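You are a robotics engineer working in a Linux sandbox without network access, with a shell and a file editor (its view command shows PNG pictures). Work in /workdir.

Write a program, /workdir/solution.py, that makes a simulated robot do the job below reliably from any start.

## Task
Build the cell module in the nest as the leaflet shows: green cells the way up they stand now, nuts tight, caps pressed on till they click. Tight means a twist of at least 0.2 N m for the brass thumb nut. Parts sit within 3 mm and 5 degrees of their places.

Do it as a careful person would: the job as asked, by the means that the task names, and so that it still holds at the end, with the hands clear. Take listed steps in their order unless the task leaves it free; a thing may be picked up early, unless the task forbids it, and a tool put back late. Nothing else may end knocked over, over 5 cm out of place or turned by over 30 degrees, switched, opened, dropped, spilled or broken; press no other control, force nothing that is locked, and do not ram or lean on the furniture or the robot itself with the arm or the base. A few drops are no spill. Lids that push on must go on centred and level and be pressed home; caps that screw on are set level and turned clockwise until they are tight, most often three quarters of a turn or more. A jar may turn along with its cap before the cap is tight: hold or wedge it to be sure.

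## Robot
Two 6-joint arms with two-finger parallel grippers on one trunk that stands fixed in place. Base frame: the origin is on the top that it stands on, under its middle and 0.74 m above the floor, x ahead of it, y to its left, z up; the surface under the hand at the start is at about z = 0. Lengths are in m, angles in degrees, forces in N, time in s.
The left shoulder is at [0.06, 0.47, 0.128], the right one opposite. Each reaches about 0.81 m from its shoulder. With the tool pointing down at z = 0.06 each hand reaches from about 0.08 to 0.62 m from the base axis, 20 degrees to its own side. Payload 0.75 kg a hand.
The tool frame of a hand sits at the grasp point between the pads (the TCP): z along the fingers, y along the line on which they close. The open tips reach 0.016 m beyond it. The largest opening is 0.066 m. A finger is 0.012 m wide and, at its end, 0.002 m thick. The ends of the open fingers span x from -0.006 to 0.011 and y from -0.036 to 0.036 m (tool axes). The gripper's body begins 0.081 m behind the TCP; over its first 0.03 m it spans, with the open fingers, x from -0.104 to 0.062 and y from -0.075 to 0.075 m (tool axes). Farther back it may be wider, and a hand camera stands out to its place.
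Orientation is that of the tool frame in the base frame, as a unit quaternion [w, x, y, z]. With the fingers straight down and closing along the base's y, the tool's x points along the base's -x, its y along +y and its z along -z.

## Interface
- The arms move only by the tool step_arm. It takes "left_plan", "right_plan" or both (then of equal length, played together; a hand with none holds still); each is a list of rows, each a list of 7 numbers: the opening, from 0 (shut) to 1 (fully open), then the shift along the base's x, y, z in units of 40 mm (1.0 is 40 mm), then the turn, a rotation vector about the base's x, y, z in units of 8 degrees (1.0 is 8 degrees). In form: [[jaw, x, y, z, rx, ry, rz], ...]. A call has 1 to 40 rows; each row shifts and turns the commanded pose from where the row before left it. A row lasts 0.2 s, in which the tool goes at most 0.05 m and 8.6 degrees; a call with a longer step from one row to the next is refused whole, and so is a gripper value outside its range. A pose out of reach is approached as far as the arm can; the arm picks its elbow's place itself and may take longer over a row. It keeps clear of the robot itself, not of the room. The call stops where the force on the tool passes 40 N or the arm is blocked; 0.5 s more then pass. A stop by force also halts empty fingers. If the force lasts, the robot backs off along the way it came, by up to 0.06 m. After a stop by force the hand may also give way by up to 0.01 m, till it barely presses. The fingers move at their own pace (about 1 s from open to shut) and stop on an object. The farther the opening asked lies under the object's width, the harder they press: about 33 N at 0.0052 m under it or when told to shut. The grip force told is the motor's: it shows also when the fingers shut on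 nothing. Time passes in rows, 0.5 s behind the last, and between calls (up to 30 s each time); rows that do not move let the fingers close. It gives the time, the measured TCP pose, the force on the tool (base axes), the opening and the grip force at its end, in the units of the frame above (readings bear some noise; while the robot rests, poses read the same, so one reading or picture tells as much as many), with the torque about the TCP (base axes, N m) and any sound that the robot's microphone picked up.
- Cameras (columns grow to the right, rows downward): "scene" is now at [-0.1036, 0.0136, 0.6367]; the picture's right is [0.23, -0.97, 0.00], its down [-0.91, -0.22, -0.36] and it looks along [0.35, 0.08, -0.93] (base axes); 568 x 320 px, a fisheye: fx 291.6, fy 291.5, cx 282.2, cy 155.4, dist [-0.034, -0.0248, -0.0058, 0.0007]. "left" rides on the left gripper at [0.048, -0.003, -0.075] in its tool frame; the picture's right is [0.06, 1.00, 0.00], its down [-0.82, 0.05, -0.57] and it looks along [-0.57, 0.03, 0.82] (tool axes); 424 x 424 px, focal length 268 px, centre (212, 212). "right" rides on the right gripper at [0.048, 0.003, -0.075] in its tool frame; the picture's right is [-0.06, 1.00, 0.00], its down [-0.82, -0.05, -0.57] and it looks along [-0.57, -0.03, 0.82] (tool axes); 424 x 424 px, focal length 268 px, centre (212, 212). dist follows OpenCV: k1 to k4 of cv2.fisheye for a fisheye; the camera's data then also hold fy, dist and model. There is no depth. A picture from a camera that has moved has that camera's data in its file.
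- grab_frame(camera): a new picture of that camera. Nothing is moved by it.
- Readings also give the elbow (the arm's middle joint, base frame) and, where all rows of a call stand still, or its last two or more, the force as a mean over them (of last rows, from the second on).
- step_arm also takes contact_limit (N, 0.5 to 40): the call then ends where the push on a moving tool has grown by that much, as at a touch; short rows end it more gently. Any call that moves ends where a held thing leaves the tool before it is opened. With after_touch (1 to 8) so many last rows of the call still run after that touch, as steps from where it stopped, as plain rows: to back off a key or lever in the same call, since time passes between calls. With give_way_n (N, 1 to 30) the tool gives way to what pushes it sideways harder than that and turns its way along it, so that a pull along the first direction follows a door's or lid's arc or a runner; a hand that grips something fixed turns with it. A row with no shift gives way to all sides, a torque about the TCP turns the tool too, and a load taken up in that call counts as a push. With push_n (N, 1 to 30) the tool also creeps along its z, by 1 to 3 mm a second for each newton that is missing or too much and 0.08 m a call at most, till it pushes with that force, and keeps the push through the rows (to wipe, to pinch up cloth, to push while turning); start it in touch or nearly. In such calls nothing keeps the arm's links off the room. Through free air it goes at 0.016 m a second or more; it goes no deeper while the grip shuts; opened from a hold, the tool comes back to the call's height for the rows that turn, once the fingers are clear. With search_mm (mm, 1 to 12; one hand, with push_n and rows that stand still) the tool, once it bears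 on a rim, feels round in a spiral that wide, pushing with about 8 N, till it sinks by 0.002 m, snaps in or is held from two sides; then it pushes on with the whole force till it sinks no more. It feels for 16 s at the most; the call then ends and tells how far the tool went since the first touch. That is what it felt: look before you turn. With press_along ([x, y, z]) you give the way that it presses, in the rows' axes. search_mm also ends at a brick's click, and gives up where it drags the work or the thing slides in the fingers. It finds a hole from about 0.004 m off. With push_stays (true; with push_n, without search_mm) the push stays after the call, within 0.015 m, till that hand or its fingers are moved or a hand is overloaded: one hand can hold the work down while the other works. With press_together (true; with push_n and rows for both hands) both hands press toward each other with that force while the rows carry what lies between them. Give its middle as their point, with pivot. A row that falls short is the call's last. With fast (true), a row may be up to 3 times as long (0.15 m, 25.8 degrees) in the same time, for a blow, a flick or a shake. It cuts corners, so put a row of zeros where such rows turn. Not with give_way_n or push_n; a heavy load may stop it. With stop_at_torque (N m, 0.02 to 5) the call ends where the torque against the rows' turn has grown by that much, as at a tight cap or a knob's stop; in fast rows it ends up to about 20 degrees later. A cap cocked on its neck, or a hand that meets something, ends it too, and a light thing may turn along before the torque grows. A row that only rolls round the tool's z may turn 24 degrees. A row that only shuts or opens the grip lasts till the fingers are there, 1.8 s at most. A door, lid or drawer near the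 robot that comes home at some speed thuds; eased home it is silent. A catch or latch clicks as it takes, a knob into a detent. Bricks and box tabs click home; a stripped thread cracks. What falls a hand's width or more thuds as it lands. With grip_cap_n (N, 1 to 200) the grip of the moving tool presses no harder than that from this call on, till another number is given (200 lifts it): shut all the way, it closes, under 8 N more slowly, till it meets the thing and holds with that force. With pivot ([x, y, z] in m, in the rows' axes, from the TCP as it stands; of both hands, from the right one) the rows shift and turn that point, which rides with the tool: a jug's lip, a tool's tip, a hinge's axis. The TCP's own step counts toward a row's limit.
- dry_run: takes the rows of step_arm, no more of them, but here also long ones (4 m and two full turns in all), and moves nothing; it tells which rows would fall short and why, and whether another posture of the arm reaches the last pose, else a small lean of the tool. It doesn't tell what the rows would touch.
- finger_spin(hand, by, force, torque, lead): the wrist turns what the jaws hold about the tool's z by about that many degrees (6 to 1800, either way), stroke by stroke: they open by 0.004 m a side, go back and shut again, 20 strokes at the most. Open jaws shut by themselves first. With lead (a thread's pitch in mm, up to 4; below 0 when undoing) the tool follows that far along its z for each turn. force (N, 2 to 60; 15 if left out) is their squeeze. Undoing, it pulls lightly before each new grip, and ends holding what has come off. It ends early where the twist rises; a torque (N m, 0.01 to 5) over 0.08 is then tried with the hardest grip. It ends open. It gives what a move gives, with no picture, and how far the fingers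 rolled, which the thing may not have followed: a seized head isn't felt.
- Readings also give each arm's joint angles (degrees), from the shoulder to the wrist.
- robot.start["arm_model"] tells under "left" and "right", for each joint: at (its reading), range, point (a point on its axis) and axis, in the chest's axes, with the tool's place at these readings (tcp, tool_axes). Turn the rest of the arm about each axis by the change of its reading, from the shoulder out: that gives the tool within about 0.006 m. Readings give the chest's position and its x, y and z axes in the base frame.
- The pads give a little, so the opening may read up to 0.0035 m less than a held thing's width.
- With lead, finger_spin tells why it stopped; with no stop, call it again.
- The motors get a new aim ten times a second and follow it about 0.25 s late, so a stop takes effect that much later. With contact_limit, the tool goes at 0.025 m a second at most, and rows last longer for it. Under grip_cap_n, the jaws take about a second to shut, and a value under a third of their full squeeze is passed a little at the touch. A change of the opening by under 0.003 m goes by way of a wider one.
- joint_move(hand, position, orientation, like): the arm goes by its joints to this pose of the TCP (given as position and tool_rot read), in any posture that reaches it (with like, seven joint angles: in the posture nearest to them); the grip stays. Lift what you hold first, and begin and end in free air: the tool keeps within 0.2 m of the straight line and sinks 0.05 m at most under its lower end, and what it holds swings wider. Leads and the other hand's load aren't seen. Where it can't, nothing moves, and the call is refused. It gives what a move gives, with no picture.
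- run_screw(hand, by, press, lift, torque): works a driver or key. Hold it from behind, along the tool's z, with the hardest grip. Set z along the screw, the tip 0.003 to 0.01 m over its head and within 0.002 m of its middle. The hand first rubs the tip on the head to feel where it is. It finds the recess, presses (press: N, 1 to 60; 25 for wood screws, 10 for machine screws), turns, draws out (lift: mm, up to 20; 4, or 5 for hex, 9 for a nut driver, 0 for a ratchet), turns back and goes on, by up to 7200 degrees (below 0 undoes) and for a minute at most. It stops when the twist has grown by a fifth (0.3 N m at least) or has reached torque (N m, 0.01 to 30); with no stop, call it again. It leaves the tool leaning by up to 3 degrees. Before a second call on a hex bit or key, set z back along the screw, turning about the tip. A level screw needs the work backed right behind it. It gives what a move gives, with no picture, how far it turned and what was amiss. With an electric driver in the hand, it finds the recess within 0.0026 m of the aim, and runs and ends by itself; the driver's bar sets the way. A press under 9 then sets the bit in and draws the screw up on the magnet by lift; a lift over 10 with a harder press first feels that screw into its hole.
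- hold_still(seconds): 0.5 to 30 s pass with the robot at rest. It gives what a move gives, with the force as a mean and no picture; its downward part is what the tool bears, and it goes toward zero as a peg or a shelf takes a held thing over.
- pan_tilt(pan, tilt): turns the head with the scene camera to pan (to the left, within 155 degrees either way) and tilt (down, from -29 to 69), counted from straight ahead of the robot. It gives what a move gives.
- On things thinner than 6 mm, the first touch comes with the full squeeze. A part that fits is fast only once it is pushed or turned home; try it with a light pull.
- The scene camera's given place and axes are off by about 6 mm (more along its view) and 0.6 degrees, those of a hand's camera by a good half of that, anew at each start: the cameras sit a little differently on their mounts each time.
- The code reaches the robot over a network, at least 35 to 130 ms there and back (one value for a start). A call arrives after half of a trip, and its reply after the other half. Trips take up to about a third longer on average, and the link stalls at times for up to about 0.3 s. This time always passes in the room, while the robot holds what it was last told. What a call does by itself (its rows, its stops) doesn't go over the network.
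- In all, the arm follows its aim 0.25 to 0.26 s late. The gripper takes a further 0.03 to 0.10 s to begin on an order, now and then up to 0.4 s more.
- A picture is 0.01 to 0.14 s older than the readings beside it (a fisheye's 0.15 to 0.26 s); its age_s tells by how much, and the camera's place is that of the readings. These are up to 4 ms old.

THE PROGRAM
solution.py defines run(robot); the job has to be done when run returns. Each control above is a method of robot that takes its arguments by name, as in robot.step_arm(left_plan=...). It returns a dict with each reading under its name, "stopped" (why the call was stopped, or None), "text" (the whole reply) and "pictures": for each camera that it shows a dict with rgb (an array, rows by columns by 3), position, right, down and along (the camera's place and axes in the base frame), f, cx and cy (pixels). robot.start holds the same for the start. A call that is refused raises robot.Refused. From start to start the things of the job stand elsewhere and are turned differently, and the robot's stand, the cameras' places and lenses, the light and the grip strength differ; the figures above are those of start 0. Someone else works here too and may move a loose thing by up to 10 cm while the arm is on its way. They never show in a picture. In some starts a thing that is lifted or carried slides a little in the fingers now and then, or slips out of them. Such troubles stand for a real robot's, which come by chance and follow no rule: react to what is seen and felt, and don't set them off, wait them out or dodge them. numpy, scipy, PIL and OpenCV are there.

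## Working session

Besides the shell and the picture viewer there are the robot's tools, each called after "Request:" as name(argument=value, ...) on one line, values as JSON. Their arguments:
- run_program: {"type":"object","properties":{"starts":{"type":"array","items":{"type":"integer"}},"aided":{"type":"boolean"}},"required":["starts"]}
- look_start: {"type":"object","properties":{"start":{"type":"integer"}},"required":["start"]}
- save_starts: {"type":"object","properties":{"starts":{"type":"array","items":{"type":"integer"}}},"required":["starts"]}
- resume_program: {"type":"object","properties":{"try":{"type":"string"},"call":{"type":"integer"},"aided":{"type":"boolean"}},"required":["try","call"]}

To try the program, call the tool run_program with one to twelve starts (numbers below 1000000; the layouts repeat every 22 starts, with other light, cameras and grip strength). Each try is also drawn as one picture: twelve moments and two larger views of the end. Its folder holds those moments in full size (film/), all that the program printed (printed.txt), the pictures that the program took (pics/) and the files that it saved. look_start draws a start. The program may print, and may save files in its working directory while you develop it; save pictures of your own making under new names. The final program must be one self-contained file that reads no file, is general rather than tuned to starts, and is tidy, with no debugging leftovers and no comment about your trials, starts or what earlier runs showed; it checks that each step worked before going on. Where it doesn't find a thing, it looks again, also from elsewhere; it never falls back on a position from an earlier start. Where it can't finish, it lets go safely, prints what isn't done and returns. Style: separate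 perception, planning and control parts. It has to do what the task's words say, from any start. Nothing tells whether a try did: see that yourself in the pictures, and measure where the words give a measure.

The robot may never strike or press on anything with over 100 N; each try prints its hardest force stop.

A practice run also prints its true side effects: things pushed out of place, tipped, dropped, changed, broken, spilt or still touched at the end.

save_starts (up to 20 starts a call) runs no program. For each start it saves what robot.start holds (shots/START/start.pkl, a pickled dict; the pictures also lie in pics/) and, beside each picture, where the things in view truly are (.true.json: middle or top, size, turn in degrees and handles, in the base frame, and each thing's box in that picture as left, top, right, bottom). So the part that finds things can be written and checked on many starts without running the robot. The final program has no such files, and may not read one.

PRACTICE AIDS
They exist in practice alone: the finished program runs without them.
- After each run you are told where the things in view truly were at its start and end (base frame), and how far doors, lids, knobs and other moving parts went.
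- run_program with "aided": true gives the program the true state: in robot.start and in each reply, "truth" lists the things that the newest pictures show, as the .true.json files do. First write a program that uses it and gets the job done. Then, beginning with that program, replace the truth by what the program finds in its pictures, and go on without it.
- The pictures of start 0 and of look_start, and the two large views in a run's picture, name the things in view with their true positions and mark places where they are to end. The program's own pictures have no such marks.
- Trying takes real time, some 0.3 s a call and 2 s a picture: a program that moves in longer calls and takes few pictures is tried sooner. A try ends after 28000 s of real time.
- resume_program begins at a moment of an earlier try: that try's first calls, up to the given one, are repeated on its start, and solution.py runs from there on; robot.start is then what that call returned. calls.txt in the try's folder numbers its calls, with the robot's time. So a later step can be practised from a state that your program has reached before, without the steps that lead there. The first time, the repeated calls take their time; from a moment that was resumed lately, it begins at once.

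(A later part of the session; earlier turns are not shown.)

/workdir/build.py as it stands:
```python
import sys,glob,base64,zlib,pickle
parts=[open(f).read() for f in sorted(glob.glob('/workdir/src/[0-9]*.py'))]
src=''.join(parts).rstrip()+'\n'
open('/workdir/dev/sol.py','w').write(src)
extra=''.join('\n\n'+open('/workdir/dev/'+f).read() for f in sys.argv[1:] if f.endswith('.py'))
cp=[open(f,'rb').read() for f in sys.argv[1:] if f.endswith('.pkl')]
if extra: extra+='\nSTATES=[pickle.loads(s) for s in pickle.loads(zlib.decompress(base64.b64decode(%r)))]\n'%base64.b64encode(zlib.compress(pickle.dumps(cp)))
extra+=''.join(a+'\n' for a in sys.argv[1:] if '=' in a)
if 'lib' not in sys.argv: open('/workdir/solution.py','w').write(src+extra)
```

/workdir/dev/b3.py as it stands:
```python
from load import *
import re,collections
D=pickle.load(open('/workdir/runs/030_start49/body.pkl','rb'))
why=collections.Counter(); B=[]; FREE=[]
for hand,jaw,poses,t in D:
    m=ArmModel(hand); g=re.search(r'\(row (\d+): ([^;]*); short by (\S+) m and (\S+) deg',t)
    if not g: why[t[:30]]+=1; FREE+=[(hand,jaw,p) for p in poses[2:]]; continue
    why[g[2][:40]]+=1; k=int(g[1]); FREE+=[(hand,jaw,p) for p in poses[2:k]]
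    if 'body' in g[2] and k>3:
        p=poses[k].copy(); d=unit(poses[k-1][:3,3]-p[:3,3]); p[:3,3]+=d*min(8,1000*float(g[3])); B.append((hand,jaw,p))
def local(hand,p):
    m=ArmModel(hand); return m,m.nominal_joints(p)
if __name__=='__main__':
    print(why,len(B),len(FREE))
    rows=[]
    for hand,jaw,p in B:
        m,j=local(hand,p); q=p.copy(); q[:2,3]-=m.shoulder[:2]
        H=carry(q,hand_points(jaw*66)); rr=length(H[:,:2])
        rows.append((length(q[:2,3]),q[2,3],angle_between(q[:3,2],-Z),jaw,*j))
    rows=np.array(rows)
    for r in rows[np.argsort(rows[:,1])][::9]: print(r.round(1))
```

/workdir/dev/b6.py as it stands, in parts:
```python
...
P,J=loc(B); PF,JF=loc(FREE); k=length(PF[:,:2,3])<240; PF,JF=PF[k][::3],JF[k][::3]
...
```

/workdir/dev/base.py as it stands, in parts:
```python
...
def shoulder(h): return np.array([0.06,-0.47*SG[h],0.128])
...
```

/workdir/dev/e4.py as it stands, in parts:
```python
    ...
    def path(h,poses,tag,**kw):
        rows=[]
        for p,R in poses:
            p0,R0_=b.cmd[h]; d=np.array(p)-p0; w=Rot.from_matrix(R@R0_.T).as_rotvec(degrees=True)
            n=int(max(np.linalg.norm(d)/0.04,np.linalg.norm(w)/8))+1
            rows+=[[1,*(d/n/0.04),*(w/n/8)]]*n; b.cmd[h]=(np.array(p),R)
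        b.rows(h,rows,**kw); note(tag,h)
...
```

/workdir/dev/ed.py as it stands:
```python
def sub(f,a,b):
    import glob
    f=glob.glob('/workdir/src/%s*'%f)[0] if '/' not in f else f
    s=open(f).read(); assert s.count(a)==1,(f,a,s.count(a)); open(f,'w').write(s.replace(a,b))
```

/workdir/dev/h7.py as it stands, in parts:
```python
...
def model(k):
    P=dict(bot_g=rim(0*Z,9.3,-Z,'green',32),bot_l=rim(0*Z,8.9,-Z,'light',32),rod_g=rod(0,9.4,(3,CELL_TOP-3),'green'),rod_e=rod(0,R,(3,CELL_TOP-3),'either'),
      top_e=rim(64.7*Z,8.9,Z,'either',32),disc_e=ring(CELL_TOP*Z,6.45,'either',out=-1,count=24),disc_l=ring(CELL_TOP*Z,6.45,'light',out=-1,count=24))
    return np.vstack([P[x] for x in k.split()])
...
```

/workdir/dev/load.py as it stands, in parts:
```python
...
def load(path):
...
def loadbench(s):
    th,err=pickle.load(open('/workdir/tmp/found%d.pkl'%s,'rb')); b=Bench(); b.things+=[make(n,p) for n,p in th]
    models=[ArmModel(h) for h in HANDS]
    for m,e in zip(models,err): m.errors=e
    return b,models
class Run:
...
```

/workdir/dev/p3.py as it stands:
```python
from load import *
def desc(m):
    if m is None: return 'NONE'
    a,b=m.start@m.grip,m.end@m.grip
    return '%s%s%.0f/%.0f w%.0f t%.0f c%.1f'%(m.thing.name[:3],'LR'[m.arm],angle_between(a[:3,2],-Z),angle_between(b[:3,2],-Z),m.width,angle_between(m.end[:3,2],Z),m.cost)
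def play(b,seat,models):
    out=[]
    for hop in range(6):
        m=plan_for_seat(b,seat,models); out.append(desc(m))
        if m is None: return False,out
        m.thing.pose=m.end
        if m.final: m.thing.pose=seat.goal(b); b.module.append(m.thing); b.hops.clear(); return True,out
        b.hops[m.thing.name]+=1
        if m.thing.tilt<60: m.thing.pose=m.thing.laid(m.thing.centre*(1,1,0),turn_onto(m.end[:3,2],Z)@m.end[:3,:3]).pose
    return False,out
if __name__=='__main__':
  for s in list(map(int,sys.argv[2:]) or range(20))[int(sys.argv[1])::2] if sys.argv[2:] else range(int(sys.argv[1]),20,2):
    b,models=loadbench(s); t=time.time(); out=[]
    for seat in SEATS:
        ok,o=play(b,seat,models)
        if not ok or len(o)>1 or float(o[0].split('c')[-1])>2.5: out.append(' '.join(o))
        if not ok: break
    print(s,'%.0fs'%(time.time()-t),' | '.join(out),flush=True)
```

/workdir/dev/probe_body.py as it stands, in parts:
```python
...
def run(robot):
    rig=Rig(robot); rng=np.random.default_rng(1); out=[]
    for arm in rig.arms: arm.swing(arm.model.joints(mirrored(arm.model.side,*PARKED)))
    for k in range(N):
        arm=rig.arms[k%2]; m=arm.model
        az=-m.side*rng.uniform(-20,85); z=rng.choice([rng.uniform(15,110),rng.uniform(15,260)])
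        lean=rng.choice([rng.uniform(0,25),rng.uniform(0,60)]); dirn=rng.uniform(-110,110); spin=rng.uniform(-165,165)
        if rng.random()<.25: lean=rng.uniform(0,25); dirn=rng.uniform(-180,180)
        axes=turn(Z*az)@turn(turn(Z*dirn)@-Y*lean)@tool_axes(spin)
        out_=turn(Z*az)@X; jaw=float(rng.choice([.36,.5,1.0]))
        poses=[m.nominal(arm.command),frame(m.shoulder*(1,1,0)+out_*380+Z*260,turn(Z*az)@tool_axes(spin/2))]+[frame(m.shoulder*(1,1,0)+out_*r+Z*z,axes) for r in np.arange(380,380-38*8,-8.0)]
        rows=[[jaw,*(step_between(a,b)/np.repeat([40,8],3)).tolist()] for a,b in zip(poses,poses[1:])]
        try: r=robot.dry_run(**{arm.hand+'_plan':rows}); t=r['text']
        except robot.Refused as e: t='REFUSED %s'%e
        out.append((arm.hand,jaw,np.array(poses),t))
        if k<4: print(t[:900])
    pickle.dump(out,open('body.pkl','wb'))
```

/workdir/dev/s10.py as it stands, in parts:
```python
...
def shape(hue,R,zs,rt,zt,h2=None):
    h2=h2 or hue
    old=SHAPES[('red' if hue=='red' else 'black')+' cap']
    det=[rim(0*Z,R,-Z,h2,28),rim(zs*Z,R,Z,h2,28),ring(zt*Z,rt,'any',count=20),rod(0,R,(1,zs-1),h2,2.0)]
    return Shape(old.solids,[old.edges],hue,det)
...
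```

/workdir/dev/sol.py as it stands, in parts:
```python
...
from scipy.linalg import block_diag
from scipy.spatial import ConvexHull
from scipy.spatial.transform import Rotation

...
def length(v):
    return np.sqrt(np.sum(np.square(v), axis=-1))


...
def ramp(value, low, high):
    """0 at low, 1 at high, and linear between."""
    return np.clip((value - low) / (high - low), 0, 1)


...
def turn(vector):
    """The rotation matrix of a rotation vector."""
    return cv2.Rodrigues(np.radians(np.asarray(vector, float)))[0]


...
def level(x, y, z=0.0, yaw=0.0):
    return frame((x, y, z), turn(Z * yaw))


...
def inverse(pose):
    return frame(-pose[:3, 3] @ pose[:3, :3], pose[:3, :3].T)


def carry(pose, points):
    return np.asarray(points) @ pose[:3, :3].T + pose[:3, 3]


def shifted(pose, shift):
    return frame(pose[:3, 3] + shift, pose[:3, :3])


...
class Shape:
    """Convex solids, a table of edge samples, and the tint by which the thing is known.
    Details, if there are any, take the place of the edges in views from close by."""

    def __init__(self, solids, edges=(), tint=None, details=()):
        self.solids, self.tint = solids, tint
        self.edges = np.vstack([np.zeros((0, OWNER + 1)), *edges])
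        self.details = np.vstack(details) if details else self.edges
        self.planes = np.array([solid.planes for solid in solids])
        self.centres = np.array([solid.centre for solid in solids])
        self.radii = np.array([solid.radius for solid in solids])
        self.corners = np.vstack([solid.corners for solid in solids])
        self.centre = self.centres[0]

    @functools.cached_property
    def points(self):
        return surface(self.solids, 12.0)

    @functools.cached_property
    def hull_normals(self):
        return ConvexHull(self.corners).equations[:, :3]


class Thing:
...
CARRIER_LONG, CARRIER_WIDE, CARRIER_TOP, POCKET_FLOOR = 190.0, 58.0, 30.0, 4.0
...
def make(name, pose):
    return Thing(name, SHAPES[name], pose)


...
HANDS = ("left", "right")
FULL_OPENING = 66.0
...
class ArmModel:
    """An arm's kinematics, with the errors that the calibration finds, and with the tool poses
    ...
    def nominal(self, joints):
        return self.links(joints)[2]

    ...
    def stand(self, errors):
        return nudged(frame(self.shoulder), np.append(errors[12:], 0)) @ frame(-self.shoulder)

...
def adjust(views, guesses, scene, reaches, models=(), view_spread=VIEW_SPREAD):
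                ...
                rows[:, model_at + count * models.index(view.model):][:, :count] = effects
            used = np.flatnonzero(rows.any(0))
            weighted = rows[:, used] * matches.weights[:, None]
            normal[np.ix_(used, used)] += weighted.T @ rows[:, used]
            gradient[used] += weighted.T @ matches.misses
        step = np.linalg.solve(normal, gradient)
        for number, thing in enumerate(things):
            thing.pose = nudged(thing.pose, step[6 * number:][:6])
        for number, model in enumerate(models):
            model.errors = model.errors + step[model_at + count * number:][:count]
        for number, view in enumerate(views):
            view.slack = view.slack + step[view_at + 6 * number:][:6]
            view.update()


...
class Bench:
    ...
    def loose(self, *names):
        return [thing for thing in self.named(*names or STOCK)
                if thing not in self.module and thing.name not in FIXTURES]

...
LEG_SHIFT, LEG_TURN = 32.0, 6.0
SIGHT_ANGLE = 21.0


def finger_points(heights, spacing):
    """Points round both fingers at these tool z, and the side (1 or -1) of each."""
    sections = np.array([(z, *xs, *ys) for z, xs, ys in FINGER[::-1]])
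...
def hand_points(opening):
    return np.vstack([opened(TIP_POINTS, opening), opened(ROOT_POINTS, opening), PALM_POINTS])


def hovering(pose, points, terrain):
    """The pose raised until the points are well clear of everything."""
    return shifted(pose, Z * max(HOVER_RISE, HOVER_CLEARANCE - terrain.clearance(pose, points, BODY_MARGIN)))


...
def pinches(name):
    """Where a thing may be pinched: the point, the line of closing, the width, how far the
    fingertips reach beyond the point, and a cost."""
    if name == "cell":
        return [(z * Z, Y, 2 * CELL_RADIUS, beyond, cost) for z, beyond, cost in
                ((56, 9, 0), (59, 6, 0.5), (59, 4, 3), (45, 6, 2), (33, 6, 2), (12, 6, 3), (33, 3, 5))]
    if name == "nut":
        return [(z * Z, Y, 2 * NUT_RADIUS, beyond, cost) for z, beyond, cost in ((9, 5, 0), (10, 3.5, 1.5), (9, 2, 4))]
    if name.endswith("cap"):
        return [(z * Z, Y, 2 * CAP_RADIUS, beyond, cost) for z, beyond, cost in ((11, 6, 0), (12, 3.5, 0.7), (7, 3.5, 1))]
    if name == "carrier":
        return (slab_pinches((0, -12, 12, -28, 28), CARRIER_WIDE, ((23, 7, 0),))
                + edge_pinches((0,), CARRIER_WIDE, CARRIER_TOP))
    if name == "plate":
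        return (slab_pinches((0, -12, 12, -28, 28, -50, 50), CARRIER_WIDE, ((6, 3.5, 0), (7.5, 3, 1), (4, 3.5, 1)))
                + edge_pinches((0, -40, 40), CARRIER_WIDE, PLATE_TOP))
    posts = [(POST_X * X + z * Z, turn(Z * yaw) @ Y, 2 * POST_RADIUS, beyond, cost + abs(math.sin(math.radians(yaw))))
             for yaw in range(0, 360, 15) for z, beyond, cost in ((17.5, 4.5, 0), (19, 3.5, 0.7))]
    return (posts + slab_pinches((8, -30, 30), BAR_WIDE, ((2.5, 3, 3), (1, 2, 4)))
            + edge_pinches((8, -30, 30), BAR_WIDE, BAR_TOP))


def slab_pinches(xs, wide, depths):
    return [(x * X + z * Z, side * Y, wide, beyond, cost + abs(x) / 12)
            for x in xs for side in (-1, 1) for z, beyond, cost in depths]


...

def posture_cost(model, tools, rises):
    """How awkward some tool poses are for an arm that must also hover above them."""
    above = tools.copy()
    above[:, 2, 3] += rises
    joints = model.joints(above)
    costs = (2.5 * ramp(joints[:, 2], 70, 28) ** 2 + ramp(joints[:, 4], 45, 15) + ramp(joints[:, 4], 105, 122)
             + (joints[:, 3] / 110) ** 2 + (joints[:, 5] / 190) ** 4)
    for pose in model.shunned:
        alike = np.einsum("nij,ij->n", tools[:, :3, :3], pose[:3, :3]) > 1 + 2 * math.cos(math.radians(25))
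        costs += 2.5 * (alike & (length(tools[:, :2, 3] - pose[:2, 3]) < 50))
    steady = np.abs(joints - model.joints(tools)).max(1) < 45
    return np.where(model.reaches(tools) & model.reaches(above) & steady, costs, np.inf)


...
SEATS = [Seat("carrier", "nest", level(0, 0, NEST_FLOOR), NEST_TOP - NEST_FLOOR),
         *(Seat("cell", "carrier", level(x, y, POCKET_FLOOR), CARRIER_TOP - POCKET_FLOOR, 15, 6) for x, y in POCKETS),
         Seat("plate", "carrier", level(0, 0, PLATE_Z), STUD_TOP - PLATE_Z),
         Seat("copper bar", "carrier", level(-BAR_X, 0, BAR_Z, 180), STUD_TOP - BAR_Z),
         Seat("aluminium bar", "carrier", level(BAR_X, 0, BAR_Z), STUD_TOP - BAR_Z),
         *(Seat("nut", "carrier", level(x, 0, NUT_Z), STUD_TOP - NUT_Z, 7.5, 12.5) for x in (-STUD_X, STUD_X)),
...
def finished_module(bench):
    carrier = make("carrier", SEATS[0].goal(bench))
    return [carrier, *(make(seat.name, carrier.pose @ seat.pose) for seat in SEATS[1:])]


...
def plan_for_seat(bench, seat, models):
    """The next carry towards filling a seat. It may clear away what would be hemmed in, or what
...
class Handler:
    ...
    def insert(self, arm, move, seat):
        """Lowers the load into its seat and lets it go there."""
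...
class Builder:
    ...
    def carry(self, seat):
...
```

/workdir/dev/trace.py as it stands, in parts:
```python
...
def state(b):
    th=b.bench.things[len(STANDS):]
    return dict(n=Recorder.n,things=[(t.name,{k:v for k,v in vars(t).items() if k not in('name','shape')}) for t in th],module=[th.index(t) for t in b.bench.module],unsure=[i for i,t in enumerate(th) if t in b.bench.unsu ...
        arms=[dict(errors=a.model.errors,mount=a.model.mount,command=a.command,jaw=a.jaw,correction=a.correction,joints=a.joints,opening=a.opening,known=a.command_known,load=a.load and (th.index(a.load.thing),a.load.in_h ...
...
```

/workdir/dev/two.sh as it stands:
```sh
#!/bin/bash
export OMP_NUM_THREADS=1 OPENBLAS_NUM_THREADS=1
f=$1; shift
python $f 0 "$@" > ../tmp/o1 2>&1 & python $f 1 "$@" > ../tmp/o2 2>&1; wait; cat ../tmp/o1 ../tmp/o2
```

```bash
cd /workdir/dev && cat > /tmp/e6.py <<'EOF'
import sys; sys.path.insert(0,'/workdir/dev')
from ed import sub
sub('10','from scipy.spatial import ConvexHull\n','from scipy.spatial import ConvexHull, KDTree\n')
sub('45','''def hovering(pose''','''OPEN_HAND = KDTree(hand_points(FULL_OPENING))


def stand_gap(model, tools):
    """For some tool poses, how far the hand is outside the room that the robot keeps free round the arm's stand."""
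    gaps = [OPEN_HAND.query((inverse(tools) @ (*model.shoulder[:2], z, 1))[:, :3], distance_upper_bound=radius + 30)[0] - radius
            for z, radius in STAND_BALLS]
    return np.min(gaps, axis=0)


def hovering(pose''')
sub('45','''SIGHT_ANGLE = 21.0
''','''SIGHT_ANGLE = 21.0

# The robot keeps a hand out of about these balls on its stand's axis: height and radius.
STAND_BALLS = ((0, 132), (167, 32))
''')
sub('45','''    for pose in model.shunned:
''','''    gaps = np.min([stand_gap(model, poses) for poses in (tools, (tools + above) / 2, above)], axis=0)
    costs += np.where(gaps > -14, 12 * ramp(gaps, 16, -14) ** 1.5, np.inf)
    for pose in model.shunned:
''')
sub('45','slab_pinches((0, -12, 12, -28, 28), CARRIER_WIDE','slab_pinches((0, -12, 12, -28, 28, -50, 50), CARRIER_WIDE')
sub('45','slab_pinches((0, -12, 12, -28, 28, -50, 50), CARRIER_WIDE, ((6, 3.5, 0)','slab_pinches((0, -12, 12, -28, 28, -50, 50, -75, 75), CARRIER_WIDE, ((6, 3.5, 0)')
EOF
python /tmp/e6.py; cd ..; python build.py lib; cd dev; grep -n "def ramp" -A4 sol.py; grep -n "def inverse" -A8 sol.py; cat > b7.py <<'EOF'
from p3 import *
def gapof(m,models):
    T=m.start@m.grip; return min(stand_gap(models[m.arm],shifted(T,Z*h)[None])[0] for h in (0,22,45))
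if __name__=='__main__':
    R=Run('029_start49'); b=R.state(413); t=time.time(); m=plan_for_seat(b.bench,SEATS[13],b.rig.models); print(desc(m),m.grip[:3,3].round(0),gapof(m,b.rig.models),time.time()-t)
    for name,n,seat in (('026_start39',351,9),('027_start51',292,10)):
        b=Run(name).state(n); seat=len(b.bench.module); t=time.time(); m=plan_for_seat(b.bench,SEATS[seat],b.rig.models); print(desc(m),m.start[:3,3].round(0),m.grip[:3,3].round(0),gapof(m,b.rig.models),time.time()-t)
    rng=np.random.default_rng(0)
    for name,k in (('plate',13),('carrier',0),('cell',1),('nut',16),('copper bar',14),('black cap',18)):
        out=[]
        for _ in range(14):
            b,models=loadbench(1); b.things=[t for t in b.things if t not in b.loose()]
            mod=finished_module(b)[:k]; b.things+=mod; b.module+=mod
            side=-1 if k in(0,13) else 1
            while True:
                az=-side*rng.uniform(-15,95); r=rng.uniform(110,210 if k in (0,13) else 165); p=level(*(np.array([60,470*side,0])+turn(Z*az)@X*r)[:2],0,rng.uniform(0,360)); t=make(name,p)
                if length(carry(p,t.shape.points)[:,:2]-(60,470*side)).min()>105: break
            b.things.append(t); m=plan_for_seat(b,SEATS[k],models)
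            out.append('r%.0f:'%r+('NONE' if m is None else 'g%.0f,c%.0f'%(min(30,gapof(m,models)),m.cost)))
        print(name,' '.join(sorted(out)))
EOF
python b7.py
```

```text
38:def ramp(value, low, high):
39-    """0 at low, 1 at high, and linear between."""
40-    return np.clip((value - low) / (high - low), 0, 1)
41-
42-
82:def inverse(pose):
83-    return frame(-pose[:3, 3] @ pose[:3, :3], pose[:3, :3].T)
84-
85-
86-def carry(pose, points):
87-    return np.asarray(points) @ pose[:3, :3].T + pose[:3, 3]
88-
89-
90-def shifted(pose, shift):Traceback (most recent call last):
  File "/workdir/dev/b7.py", line 5, in <module>
    R=Run('029_start49'); b=R.state(413); t=time.time(); m=plan_for_seat(b.bench,SEATS[13],b.rig.models); print(desc(m),m.grip[:3,3].round(0),gapof(m,b.rig.models),time.time()-t)
                                                           ~~~~~~~~~~~~~^^^^^^^^^^^^^^^^^^^^^^^^^^^^^^^^
  File "/workdir/dev/sol.py", line 1835, in plan_for_seat
    or plan_move(bench, wanted[:1], None if blockers else goal, models))
       ~~~~~~~~~^^^^^^^^^^^^^^^^^^^^^^^^^^^^^^^^^^^^^^^^^^^^^^^^^^^^^^^
  File "/workdir/dev/sol.py", line 1635, in plan_move
    name, grips = things[0].name, grips_of(things[0].name)
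                  ~~~~~~^^^
IndexError: list index out of range
```

```bash
cd /workdir/dev && cat > /tmp/e7.py <<'EOF'
import sys; sys.path.insert(0,'/workdir/dev')
from ed import sub
sub('45','''    gaps = [OPEN_HAND.query((inverse(tools) @ (*model.shoulder[:2], z, 1))[:, :3], distance_upper_bound=radius + 30)[0] - radius
            for z, radius in STAND_BALLS]
    return np.min(gaps, axis=0)
''','''    gaps = []
    for z, radius in STAND_BALLS:
        middles = np.einsum("ni,nij->nj", (*model.shoulder[:2], z) - tools[:, :3, 3], tools[:, :3, :3])
        gaps.append(OPEN_HAND.query(middles, distance_upper_bound=radius + 30)[0] - radius)
    return np.min(gaps, axis=0)
''')
sub('/workdir/dev/b7.py','R.state(413)','R.state(414)')
EOF
python /tmp/e7.py; cd ..; python build.py lib; cd dev; python b7.py
```

```text
plaR20/20 w58 t0 c9.1 [-82.   0.  19.] 10.330759191896817 3.4792282581329346
celR45/45 w18 t0 c6.7 [ 98. 288.   8.] [10.  0. 66.] inf 0.7863574028015137
celL22/22 w18 t0 c1.2 [492.  76.  -0.] [-2.  0. 69.] inf 0.5327479839324951
plate r144:g-4,c15 r154:g12,c7 r163:g15,c5 r167:g13,c9 r177:g13,c2 r183:g17,c1 r192:g11,c1 r193:g13,c1 r199:g17,c0 r204:g17,c0 r205:g30,c0 r207:g22,c0 r207:g26,c0 r208:g24,c0
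carrier r147:g5,c8 r157:g15,c5 r159:g9,c6 r160:g2,c9 r161:g17,c5 r161:g2,c9 r168:g15,c5 r170:g17,c3 r177:g15,c2 r183:g17,c1 r201:g30,c0 r203:g30,c0 r206:g27,c0 r208:g30,c0
cell r115:g-9,c10 r126:g0,c5 r131:g8,c2 r132:g9,c2 r133:g8,c2 r133:g8,c2 r136:g10,c2 r138:g11,c1 r153:g22,c0 r153:g26,c0 r154:g26,c0 r155:g26,c0 r157:g29,c0 r158:g30,c0
nut r119:NONE r121:NONE r128:g-11,c10 r130:g-7,c8 r134:g-5,c7 r136:g-2,c5 r141:g5,c3 r142:g2,c4 r142:g5,c3 r148:g8,c2 r150:g10,c1 r155:g15,c0 r157:g17,c0 r159:g17,c0
copper bar r127:g-3,c8 r142:g10,c3 r142:g14,c2 r146:g7,c4 r151:g12,c1 r152:g20,c2 r152:g4,c5 r155:g16,c2 r155:g17,c1 r155:g19,c1 r156:g10,c2 r162:g11,c2 r164:g17,c1 r165:g18,c1
black cap r121:NONE r124:g-11,c11 r131:g-4,c7 r133:g-4,c7 r135:g-1,c5 r142:g5,c3 r142:g6,c3 r145:g7,c2 r148:g11,c1 r155:g18,c0 r156:g17,c0 r156:g18,c0 r159:g19,c0 r163:g23,c0
```

```bash
cd /workdir/dev && sed -i 's/^    for k in range(N):/    for arm in rig.arms: arm.set_fingers(30)\n    for k in range(N):/; s/jaw=float(rng.choice(\[.36,.5,1.0\]))/jaw=30\/66/; s/if k<4: print(t\[:900\])/pass/' probe_body.py && cd .. && python build.py probe_body.py N=600 && sed -i 's/^STATES=.*$//' solution.py && tail -22 solution.py | head -8
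```

```text
import pickle
def run(robot):
    rig=Rig(robot); rng=np.random.default_rng(1); out=[]
    for arm in rig.arms: arm.swing(arm.model.joints(mirrored(arm.model.side,*PARKED)))
    for arm in rig.arms: arm.set_fingers(30)
    for k in range(N):
        arm=rig.arms[k%2]; m=arm.model
        az=-m.side*rng.uniform(-20,85); z=rng.choice([rng.uniform(15,110),rng.uniform(15,260)])
```

Request:
run_program(starts=[49], aided=true)

```text
start 49: the program ran to its end; ended at 36 s after 604 calls; force stops 0; side effects: none; picture: runs/031_start49/film.png
truly, at the start (base frame, m): black cell carrier middle [0.112, -0.245, 0.042], turned -6.0 degrees; green battery cell middle [0.163, -0.067, 0.033], turned -161.0 degrees; green battery cell middle [0.078, 0.093, 0.033], turned -24.0 degrees; green battery cell middle [0.202, 0.383, 0.033], turned 102.0 degrees; green battery cell middle [0.279, 0.339, 0.033], turned -16.0 degrees; green battery cell middle [0.391, 0.19, 0.033], turned 14.0 degrees; green battery cell middle [0.406, 0.104, 0.033], turned -89.0 degrees; green battery cell middle [0.415, 0.263, 0.033], turned 15.0 degrees; green battery cell middle [0.434, 0.166, 0.033], turned 33.0 degrees; green battery cell middle [0.142, 0.34, 0.033], turned 72.0 degrees; green battery cell middle [0.035, 0.288, 0.033], turned -21.0 degrees; green battery cell middle [0.159, 0.086, 0.033], turned 150.0 degrees; green battery cell middle [0.127, 0.135, 0.033], turned 65.0 degrees; black top plate middle [0.278, -0.376, 0.009], turned -86.0 degrees; aluminium busbar middle [0.313, -0.314, 0.018], turned 123.0 degrees; copper busbar middle [0.438, -0.026, 0.011], turned -85.0 degrees
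truly, at the end (base frame, m): black cell carrier middle [0.112, -0.245, 0.042], turned -6.0 degrees; green battery cell middle [0.163, -0.067, 0.033], turned -161.0 degrees; green battery cell middle [0.078, 0.093, 0.033], turned -24.0 degrees; green battery cell middle [0.202, 0.383, 0.033], turned 102.0 degrees; green battery cell middle [0.279, 0.339, 0.033], turned -16.0 degrees; green battery cell middle [0.391, 0.19, 0.033], turned 14.0 degrees; green battery cell middle [0.406, 0.104, 0.033], turned -89.0 degrees; green battery cell middle [0.415, 0.263, 0.033], turned 15.0 degrees; green battery cell middle [0.434, 0.166, 0.033], turned 33.0 degrees; green battery cell middle [0.142, 0.34, 0.033], turned 72.0 degrees; green battery cell middle [0.035, 0.288, 0.033], turned -21.0 degrees; green battery cell middle [0.159, 0.086, 0.033], turned 150.0 degrees; green battery cell middle [0.127, 0.135, 0.033], turned 65.0 degrees; black top plate middle [0.278, -0.376, 0.009], turned -86.0 degrees; aluminium busbar middle [0.313, -0.314, 0.018], turned 123.0 degrees; copper busbar middle [0.438, -0.026, 0.011], turned -85.0 degrees
```

```bash
cd /workdir/dev && sed -i "s#runs/030_start49/body.pkl#runs/031_start49/body.pkl#" b3.py && cat > b8.py <<'EOF'
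from b6 import *
for o in (66,30):
    W=np.array([carry(p,hand_points(o)) for p in P]); R,H=length(W[...,:2]),W[...,2]
    d=lambda x:(np.hypot(R[...,None],H[...,None]-x[::2])-x[1::2])
    g=lambda x:d(x).reshape(len(P),-1).min(1)
    x0=np.array([0,132,167,32.]); print(o,np.percentile(g(x0),[0,5,25,50,75,95,99,100]))
    r=least_squares(lambda x:np.append(g(x),.01*(x-x0)),x0,loss='soft_l1',f_scale=8); print(r.x,np.percentile(g(r.x),[0,5,25,50,75,95,99,100]))
    which=d(x0).min(1).argmin(1); low=P[:,2,3]<45
    print('   by ball',[np.percentile(g(x0)[k],[5,50,95]) for k in (which==0,which==1,low)])
def recs(f):
    with open(f,'rb') as h:
        while True:
            try: yield pickle.load(h)
            except EOFError: return
for f in sorted(glob.glob('/workdir/runs/02[5-9]*/rec.pkl')):
    out=[]
    for n,(name,kw,r) in enumerate(recs(f)):
        if not isinstance(r,dict) or 'left_joint angles' not in r or name!='step_arm': continue
        hand=[h for h in HANDS if h+'_plan' in kw][0]; m=ArmModel(hand); T=m.nominal(np.delete(r[hand+'_joint angles'],2)); g=stand_gap(m,T[None])[0]
        bad="robot's body" in r['text']
        if bad or g<8: out.append('%s%.0f/z%.0f/o%.0f'%('!' if bad else '',g,T[2,3],1000*r[hand+'_width']))
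    if out: print(f.split('/')[-2],' '.join(out))
EOF
python b8.py
```

```text
66 [-36. -21. -11.  -7.  -1.   6.  10.  13.]
[  5. 123. 164.  28.] [-27. -14.  -5.  -0.   6.  13.  16.  20.]
   by ball [array([-21.,  -7.,   6.]), array([-17.,  -5.,   7.]), array([-23.,  -9.,   5.])]
30 [-36. -14.  -5.   1.   5.  10.  11.  18.]
[ -1. 134. 167.  25.] [-37. -13.  -5.   0.   5.   9.  14.  25.]
   by ball [array([-12.,   1.,  10.]), array([-18.,  -4.,  14.]), array([-13.,  -3.,   6.])]
025_start18 7/z81/o66
025_start7 7/z70/o33 6/z69/o17
026_start29 7/z70/o33 7/z69/o17
026_start39 !15/z101/o32 !2/z102/o32 !3/z103/o32 !9/z104/o32 4/z96/o32 -5/z77/o32 -6/z74/o32 -7/z73/o17
027_start48 5/z23/o40 4/z22/o26
027_start51 !2/z100/o33 !2/z101/o33 7/z69/o33 6/z68/o17
027_start61 1/z76/o32 -1/z71/o32 -1/z71/o17
029_start49 7/z70/o32 7/z69/o17 !10/z86/o66 5/z68/o66 !5/z68/o66 !5/z68/o66 !6/z69/o66 !6/z69/o66 !6/z70/o66 !5/z69/o66 7/z61/o66 !-0/z60/o66 !4/z63/o66 !1/z61/o66 -1/z62/o66 !-5/z50/o66 6/z62/o66 -0/z60/o66 !-3/z49/o66 !4/z59/o66 !3/z62/o66 -1/z61/o66 !-5/z50/o66 7/z62/o66 0/z60/o66 !-4/z48/o66 !4/z58/o66 !2/z62/o66
```

```bash
cd /workdir/dev && cat > /tmp/e8.py <<'EOF'
import sys; sys.path.insert(0,'/workdir/dev')
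from ed import sub
sub('45','''OPEN_HAND = KDTree(hand_points(FULL_OPENING))


def stand_gap(model, tools):
    """For some tool poses, how far the hand is outside the room that the robot keeps free round the arm's stand."""
    gaps = []
''','''@functools.cache
def hand_tree(opening):
    return KDTree(hand_points(opening))


def stand_gap(model, tools, opening):
    """For some tool poses, how far the hand is outside the room that is kept free round its stand."""
    gaps = []
''')
sub('45','gaps.append(OPEN_HAND.query(middles','gaps.append(hand_tree(opening).query(middles')
sub('45','def posture_cost(model, tools, rises):','def posture_cost(model, tools, rises, opening=FULL_OPENING):')
sub('45','stand_gap(model, poses) for poses','stand_gap(model, poses, opening) for poses')
sub('45','''            for number, model in enumerate(models):
                costs[number][usable] = common + posture_cost(model, tools[usable], rises)
''','''            opening = min(round(np.median(widths)) + 14, FULL_OPENING)
            for number, model in enumerate(models):
                costs[number][usable] = common + posture_cost(model, tools[usable], rises, opening)
''')
sub('/workdir/dev/b7.py','shifted(T,Z*h)[None])','shifted(T,Z*h)[None],round(m.opening))')
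EOF
python /tmp/e8.py; cd ..; python build.py lib; cd dev; python b7.py; time bash two.sh p3.py 0 3 5 7 17 18
```

```text
plaR20/20 w58 t0 c9.1 [-82.   0.  19.] 10.330759191896817 3.554877281188965
celR45/45 w18 t0 c6.7 [ 98. 288.   8.] [10.  0. 66.] inf 0.7147786617279053
celL22/22 w18 t0 c1.2 [492.  76.  -0.] [-2.  0. 69.] inf 0.547508955001831
plate r144:g-4,c15 r154:g12,c7 r163:g15,c5 r167:g13,c9 r177:g13,c2 r183:g17,c1 r192:g11,c1 r193:g13,c1 r199:g17,c0 r204:g17,c0 r205:g30,c0 r207:g22,c0 r207:g26,c0 r208:g24,c0
carrier r147:g5,c8 r157:g15,c5 r159:g9,c6 r160:g2,c9 r161:g17,c5 r161:g2,c9 r168:g15,c5 r170:g17,c3 r177:g15,c2 r183:g17,c1 r201:g30,c0 r203:g30,c0 r206:g27,c0 r208:g30,c0
cell r115:g-11,c11 r126:g-1,c6 r131:g5,c3 r132:g6,c3 r133:g6,c3 r133:g7,c3 r136:g9,c2 r138:g11,c1 r153:g22,c0 r153:g24,c0 r154:g24,c0 r155:g25,c0 r157:g27,c0 r158:g28,c0
nut r119:NONE r121:NONE r128:g-12,c11 r130:g-10,c10 r134:g-7,c8 r136:g-4,c6 r141:g2,c4 r142:g1,c5 r142:g3,c4 r148:g6,c2 r150:g9,c1 r155:g15,c0 r157:g17,c0 r159:g17,c0
copper bar r127:g-6,c9 r142:g11,c3 r142:g9,c3 r146:g6,c4 r151:g12,c1 r152:g15,c2 r152:g3,c5 r155:g16,c0 r155:g16,c2 r155:g17,c1 r156:g7,c3 r162:g11,c2 r164:g15,c1 r165:g15,c1
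black cap r121:NONE r124:g-14,c12 r131:g-6,c8 r133:g-6,c8 r135:g-3,c6 r142:g3,c3 r142:g4,c3 r145:g6,c2 r148:g9,c1 r155:g17,c0 r156:g16,c0 r156:g17,c0 r159:g19,c0 r163:g23,c0
0 27s aluR8/0 w10 t0 c0.2 plaR0/0 w58 t0 c0.0
5 22s aluR11/0 w10 t0 c0.9 plaR0/0 w58 t0 c0.0 | copR10/10 w10 t0 c2.6
17 50s celL15/15 w18 t0 c8.0 aluL19/38 w3 t52 c19.8 carR20/20 w58 t0 c1.1 | celL0/0 w18 t90 c9.7 celL53/38 w18 t0 c4.2
3 27s aluL19/30 w10 t0 c2.9
7 30s celL0/0 w18 t0 c8.5 celR8/8 w18 t0 c0.6 | celL15/15 w18 t0 c6.0 | aluR10/0 w10 t0 c0.1 plaR10/10 w58 t0 c0.1 | copL19/35 w10 t35 c11.4 copR10/10 w10 t0 c1.6
18 25s celL17/8 w18 t90 c19.7 celL52/37 w18 t0 c4.3 | celL0/0 w18 t0 c0.0 celL0/0 w18 t0 c0.5
real	1m40.556s
user	2m51.337s
sys	0m10.606s
```

```bash
cd /workdir && cp -r src bak/src_07 && python build.py trace.py MAXCALLS=1300
```

```text
(no output)
```

Request:
run_program(starts=[49,23,30,31,33])

```text
start 49: the program ran to its end; ended at 2418 s after 1315 calls; force stops 0; side effects: cm nut minus on the floor; picture: runs/032_start49/film.png
truly, at the start (base frame, m): black cell carrier middle [0.112, -0.245, 0.042], turned -6.0 degrees; green battery cell middle [0.163, -0.067, 0.033], turned -161.0 degrees; green battery cell middle [0.078, 0.093, 0.033], turned -24.0 degrees; green battery cell middle [0.202, 0.383, 0.033], turned 102.0 degrees; green battery cell middle [0.279, 0.339, 0.033], turned -16.0 degrees; green battery cell middle [0.391, 0.19, 0.033], turned 14.0 degrees; green battery cell middle [0.406, 0.104, 0.033], turned -89.0 degrees; green battery cell middle [0.415, 0.263, 0.033], turned 15.0 degrees; green battery cell middle [0.434, 0.166, 0.033], turned 33.0 degrees; green battery cell middle [0.142, 0.34, 0.033], turned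 72.0 degrees; green battery cell middle [0.035, 0.288, 0.033], turned -21.0 degrees; green battery cell middle [0.159, 0.086, 0.033], turned 150.0 degrees; green battery cell middle [0.127, 0.135, 0.033], turned 65.0 degrees; black top plate middle [0.278, -0.376, 0.009], turned -86.0 degrees; aluminium busbar middle [0.313, -0.314, 0.018], turned 123.0 degrees; copper busbar middle [0.438, -0.026, 0.011], turned -85.0 degrees
truly, at the end (base frame, m): black cell carrier middle [0.224, -0.05, 0.054], turned 90.0 degrees; green battery cell middle [0.237, 0.0, 0.049], turned -163.0 degrees; green battery cell middle [0.236, -0.044, 0.049], turned -45.0 degrees; green battery cell middle [0.212, -0.011, 0.049], turned 59.0 degrees; green battery cell middle [0.212, -0.033, 0.049], turned -66.0 degrees; green battery cell middle [0.213, -0.055, 0.049], turned -13.0 degrees; green battery cell middle [0.236, -0.088, 0.049], turned -120.0 degrees; green battery cell middle [0.213, 0.011, 0.049], turned -120.0 degrees; green battery cell middle [0.237, -0.11, 0.049], turned 6.0 degrees; green battery cell middle [0.212, -0.099, 0.049], turned -106.0 degrees; green battery cell middle [0.212, -0.077, 0.049], turned -9.0 degrees; green battery cell middle [0.236, -0.066, 0.049], turned 154.0 degrees; green battery cell middle [0.237, -0.022, 0.049], turned 62.0 degrees; black top plate middle [0.225, -0.05, 0.08], turned -90.0 degrees; aluminium busbar middle [0.224, -0.099, 0.092], turned -90.0 degrees; copper busbar middle [0.225, -0.001, 0.092], turned 90.0 degrees
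cut short at 17

start 23: the program ran to its end; ended at 1117 s after 696 calls; force stops 0; side effects: none; picture: runs/032_start23/film.png
truly, at the start (base frame, m): black cell carrier middle [0.143, -0.121, 0.042], turned 132.0 degrees; green battery cell middle [0.201, 0.065, 0.033], turned -137.0 degrees; green battery cell middle [0.453, 0.21, 0.033], turned 90.0 degrees; green battery cell middle [0.435, 0.281, 0.033], turned 5.0 degrees; green battery cell middle [0.49, 0.178, 0.033], turned -32.0 degrees; green battery cell middle [0.157, 0.144, 0.033], turned 141.0 degrees; green battery cell middle [0.548, 0.218, 0.033], turned -25.0 degrees; green battery cell middle [0.16, 0.053, 0.033], turned -56.0 degrees; green battery cell middle [0.235, 0.168, 0.033], turned 67.0 degrees; green battery cell middle [0.369, 0.143, 0.033], turned 157.0 degrees; green battery cell middle [0.335, 0.404, 0.033], turned 35.0 degrees; green battery cell middle [0.49, 0.221, 0.033], turned -5.0 degrees; green battery cell middle [0.3, 0.36, 0.033], turned -81.0 degrees; black top plate middle [0.342, -0.382, 0.009], turned -52.0 degrees; aluminium busbar middle [0.34, -0.157, 0.017], turned -71.0 degrees; copper busbar middle [0.431, 0.031, 0.025], turned -90.0 degrees
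truly, at the end (base frame, m): black cell carrier middle [0.275, -0.001, 0.054], turned 90.0 degrees; green battery cell middle [0.287, 0.005, 0.049], turned -124.0 degrees; green battery cell middle [0.287, -0.061, 0.049], turned 42.0 degrees; green battery cell middle [0.287, -0.039, 0.049], turned -33.0 degrees; green battery cell middle [0.262, -0.05, 0.049], turned -66.0 degrees; green battery cell middle [0.262, -0.028, 0.049], turned -66.0 degrees; green battery cell middle [0.287, -0.017, 0.049], turned -61.0 degrees; green battery cell middle [0.262, -0.006, 0.049], turned -15.0 degrees; green battery cell middle [0.288, 0.026, 0.049], turned -110.0 degrees; black top plate middle [0.276, -0.001, 0.08], turned -90.0 degrees; aluminium busbar middle [0.275, -0.05, 0.092], turned -91.0 degrees; copper busbar middle [0.275, 0.048, 0.092], turned 90.0 degrees; brass thumb nut middle [0.275, -0.085, 0.092], turned -47.0 degrees; red terminal cap middle [0.275, -0.037, 0.099], turned 85.0 degrees; brass thumb nut middle [0.276, 0.083, 0.092], turned -145.0 degrees; black terminal cap middle [0.275, 0.035, 0.099], turned 151.0 degrees
The module is built.

start 30: the program ran to its end; ended at 1024 s after 643 calls; force stops 0; side effects: none; picture: runs/032_start30/film.png
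truly, at the start (base frame, m): black cell carrier middle [0.155, -0.309, 0.042], turned 160.0 degrees; green battery cell middle [0.453, 0.195, 0.033], turned -46.0 degrees; green battery cell middle [0.187, 0.146, 0.033], turned -180.0 degrees; green battery cell middle [0.499, 0.288, 0.033], turned -142.0 degrees; green battery cell middle [0.269, 0.146, 0.033], turned -158.0 degrees; green battery cell middle [0.118, 0.238, 0.033], turned -127.0 degrees; green battery cell middle [0.19, 0.233, 0.033], turned -43.0 degrees; green battery cell middle [0.182, -0.012, 0.033], turned 14.0 degrees; green battery cell middle [0.211, 0.387, 0.033], turned 166.0 degrees; green battery cell middle [0.199, 0.278, 0.033], turned 32.0 degrees; green battery cell middle [0.454, 0.155, 0.033], turned -99.0 degrees; green battery cell middle [0.333, 0.407, 0.033], turned -3.0 degrees; green battery cell middle [0.188, 0.336, 0.033], turned -31.0 degrees; black top plate middle [0.388, -0.364, 0.009], turned -92.0 degrees; aluminium busbar middle [0.283, -0.179, 0.011], turned 115.0 degrees; copper busbar middle [0.41, 0.001, 0.023], turned -174.0 degrees
truly, at the end (base frame, m): black cell carrier middle [0.275, 0.0, 0.054], turned -90.0 degrees; green battery cell middle [0.263, -0.05, 0.049], turned 167.0 degrees; green battery cell middle [0.263, -0.005, 0.049], turned -52.0 degrees; black top plate middle [0.275, 0.0, 0.08], turned -90.0 degrees; aluminium busbar middle [0.274, -0.048, 0.092], turned -90.0 degrees; copper busbar middle [0.275, 0.049, 0.092], turned 90.0 degrees; brass thumb nut middle [0.275, -0.084, 0.092], turned -42.0 degrees; red terminal cap middle [0.274, -0.035, 0.099], turned 99.0 degrees; brass thumb nut middle [0.276, 0.084, 0.092], turned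 -13.0 degrees; black terminal cap middle [0.275, 0.036, 0.099], turned -42.0 degrees; supply tray middle [0.335, 0.255, 0.011], turned -90.0 degrees; clipboard middle [0.585, 0.49, 0.009], turned -87.0 degrees
The module is built.

start 31: the program ran to its end; ended at 995 s after 638 calls; force stops 0; side effects: none; picture: runs/032_start31/film.png
truly, at the start (base frame, m): black cell carrier middle [0.218, -0.28, 0.042], turned -81.0 degrees; green battery cell middle [0.132, 0.276, 0.033], turned -153.0 degrees; green battery cell middle [0.283, 0.134, 0.033], turned -161.0 degrees; green battery cell middle [0.157, 0.136, 0.033], turned -174.0 degrees; green battery cell middle [0.492, 0.055, 0.033], turned 145.0 degrees; green battery cell middle [0.231, 0.256, 0.033], turned 108.0 degrees; green battery cell middle [0.565, 0.281, 0.033], turned -159.0 degrees; green battery cell middle [0.496, 0.263, 0.033], turned -110.0 degrees; green battery cell middle [0.173, 0.35, 0.033], turned -72.0 degrees; green battery cell middle [0.217, 0.298, 0.033], turned -7.0 degrees; green battery cell middle [0.549, 0.151, 0.033], turned 52.0 degrees; green battery cell middle [0.213, -0.026, 0.033], turned 29.0 degrees; green battery cell middle [0.209, -0.092, 0.033], turned 51.0 degrees; black top plate middle [0.446, -0.345, 0.009], turned 120.0 degrees; aluminium busbar middle [0.432, -0.178, 0.011], turned 9.0 degrees; copper busbar middle [0.458, 0.122, 0.016], turned 6.0 degrees
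truly, at the end (base frame, m): black cell carrier middle [0.275, -0.001, 0.054], turned -90.0 degrees; green battery cell middle [0.263, -0.006, 0.049], turned -159.0 degrees; green battery cell middle [0.263, -0.05, 0.049], turned 129.0 degrees; green battery cell middle [0.263, 0.038, 0.049], turned 64.0 degrees; green battery cell middle [0.287, -0.062, 0.049], turned 139.0 degrees; green battery cell middle [0.287, 0.005, 0.049], turned -104.0 degrees; green battery cell middle [0.263, -0.028, 0.049], turned 21.0 degrees; green battery cell middle [0.287, -0.039, 0.049], turned 59.0 degrees; green battery cell middle [0.287, -0.018, 0.049], turned 66.0 degrees; black top plate middle [0.275, 0.0, 0.08], turned -90.0 degrees; aluminium busbar middle [0.275, -0.049, 0.092], turned -90.0 degrees; copper busbar middle [0.276, 0.049, 0.092], turned 90.0 degrees; brass thumb nut middle [0.275, -0.085, 0.092], turned 146.0 degrees; red terminal cap middle [0.275, -0.036, 0.099], turned -25.0 degrees; brass thumb nut middle [0.276, 0.083, 0.092], turned 162.0 degrees; black terminal cap middle [0.276, 0.036, 0.099], turned -164.0 degrees
The module is built.

start 33: the program ran to its end; ended at 1202 s after 739 calls; force stops 0; side effects: none; picture: runs/032_start33/film.png
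truly, at the start (base frame, m): black cell carrier middle [0.245, -0.31, 0.042], turned -90.0 degrees; green battery cell middle [0.12, 0.157, 0.033], turned 19.0 degrees; green battery cell middle [0.139, -0.035, 0.033], turned -111.0 degrees; green battery cell middle [0.332, 0.392, 0.033], turned -179.0 degrees; green battery cell middle [0.392, 0.113, 0.033], turned 1.0 degrees; green battery cell middle [0.112, 0.207, 0.033], turned 168.0 degrees; green battery cell middle [0.327, 0.334, 0.033], turned 154.0 degrees; green battery cell middle [0.225, 0.404, 0.033], turned 116.0 degrees; green battery cell middle [0.104, 0.288, 0.033], turned -158.0 degrees; green battery cell middle [0.237, 0.089, 0.033], turned -19.0 degrees; green battery cell middle [0.465, 0.12, 0.033], turned -55.0 degrees; green battery cell middle [0.032, 0.087, 0.033], turned 139.0 degrees; green battery cell middle [0.387, 0.184, 0.033], turned 71.0 degrees; black top plate middle [0.39, -0.407, 0.009], turned -57.0 degrees; aluminium busbar middle [0.292, 0.012, 0.011], turned 90.0 degrees; copper busbar middle [0.161, 0.058, 0.02], turned 27.0 degrees
truly, at the end (base frame, m): black cell carrier middle [0.225, -0.05, 0.054], turned 90.0 degrees; green battery cell middle [0.237, -0.023, 0.049], turned 6.0 degrees; green battery cell middle [0.237, -0.001, 0.049], turned -160.0 degrees; green battery cell middle [0.212, -0.012, 0.049], turned 107.0 degrees; green battery cell middle [0.212, -0.034, 0.049], turned -47.0 degrees; green battery cell middle [0.212, 0.01, 0.049], turned 78.0 degrees; green battery cell middle [0.212, -0.056, 0.049], turned 97.0 degrees; green battery cell middle [0.238, -0.045, 0.049], turned 23.0 degrees; black top plate middle [0.225, -0.05, 0.08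], turned 90.0 degrees; aluminium busbar middle [0.224, -0.099, 0.092], turned -90.0 degrees; copper busbar middle [0.225, -0.001, 0.092], turned 90.0 degrees; brass thumb nut middle [0.225, -0.134, 0.092], turned 87.0 degrees; red terminal cap middle [0.224, -0.086, 0.099], turned -38.0 degrees; brass thumb nut middle [0.225, 0.034, 0.092], turned 76.0 degrees; black terminal cap middle [0.225, -0.014, 0.099], turned -127.0 degrees; supply tray middle [0.285, 0.205, 0.011], turned -90.0 degrees
The module is built.
```

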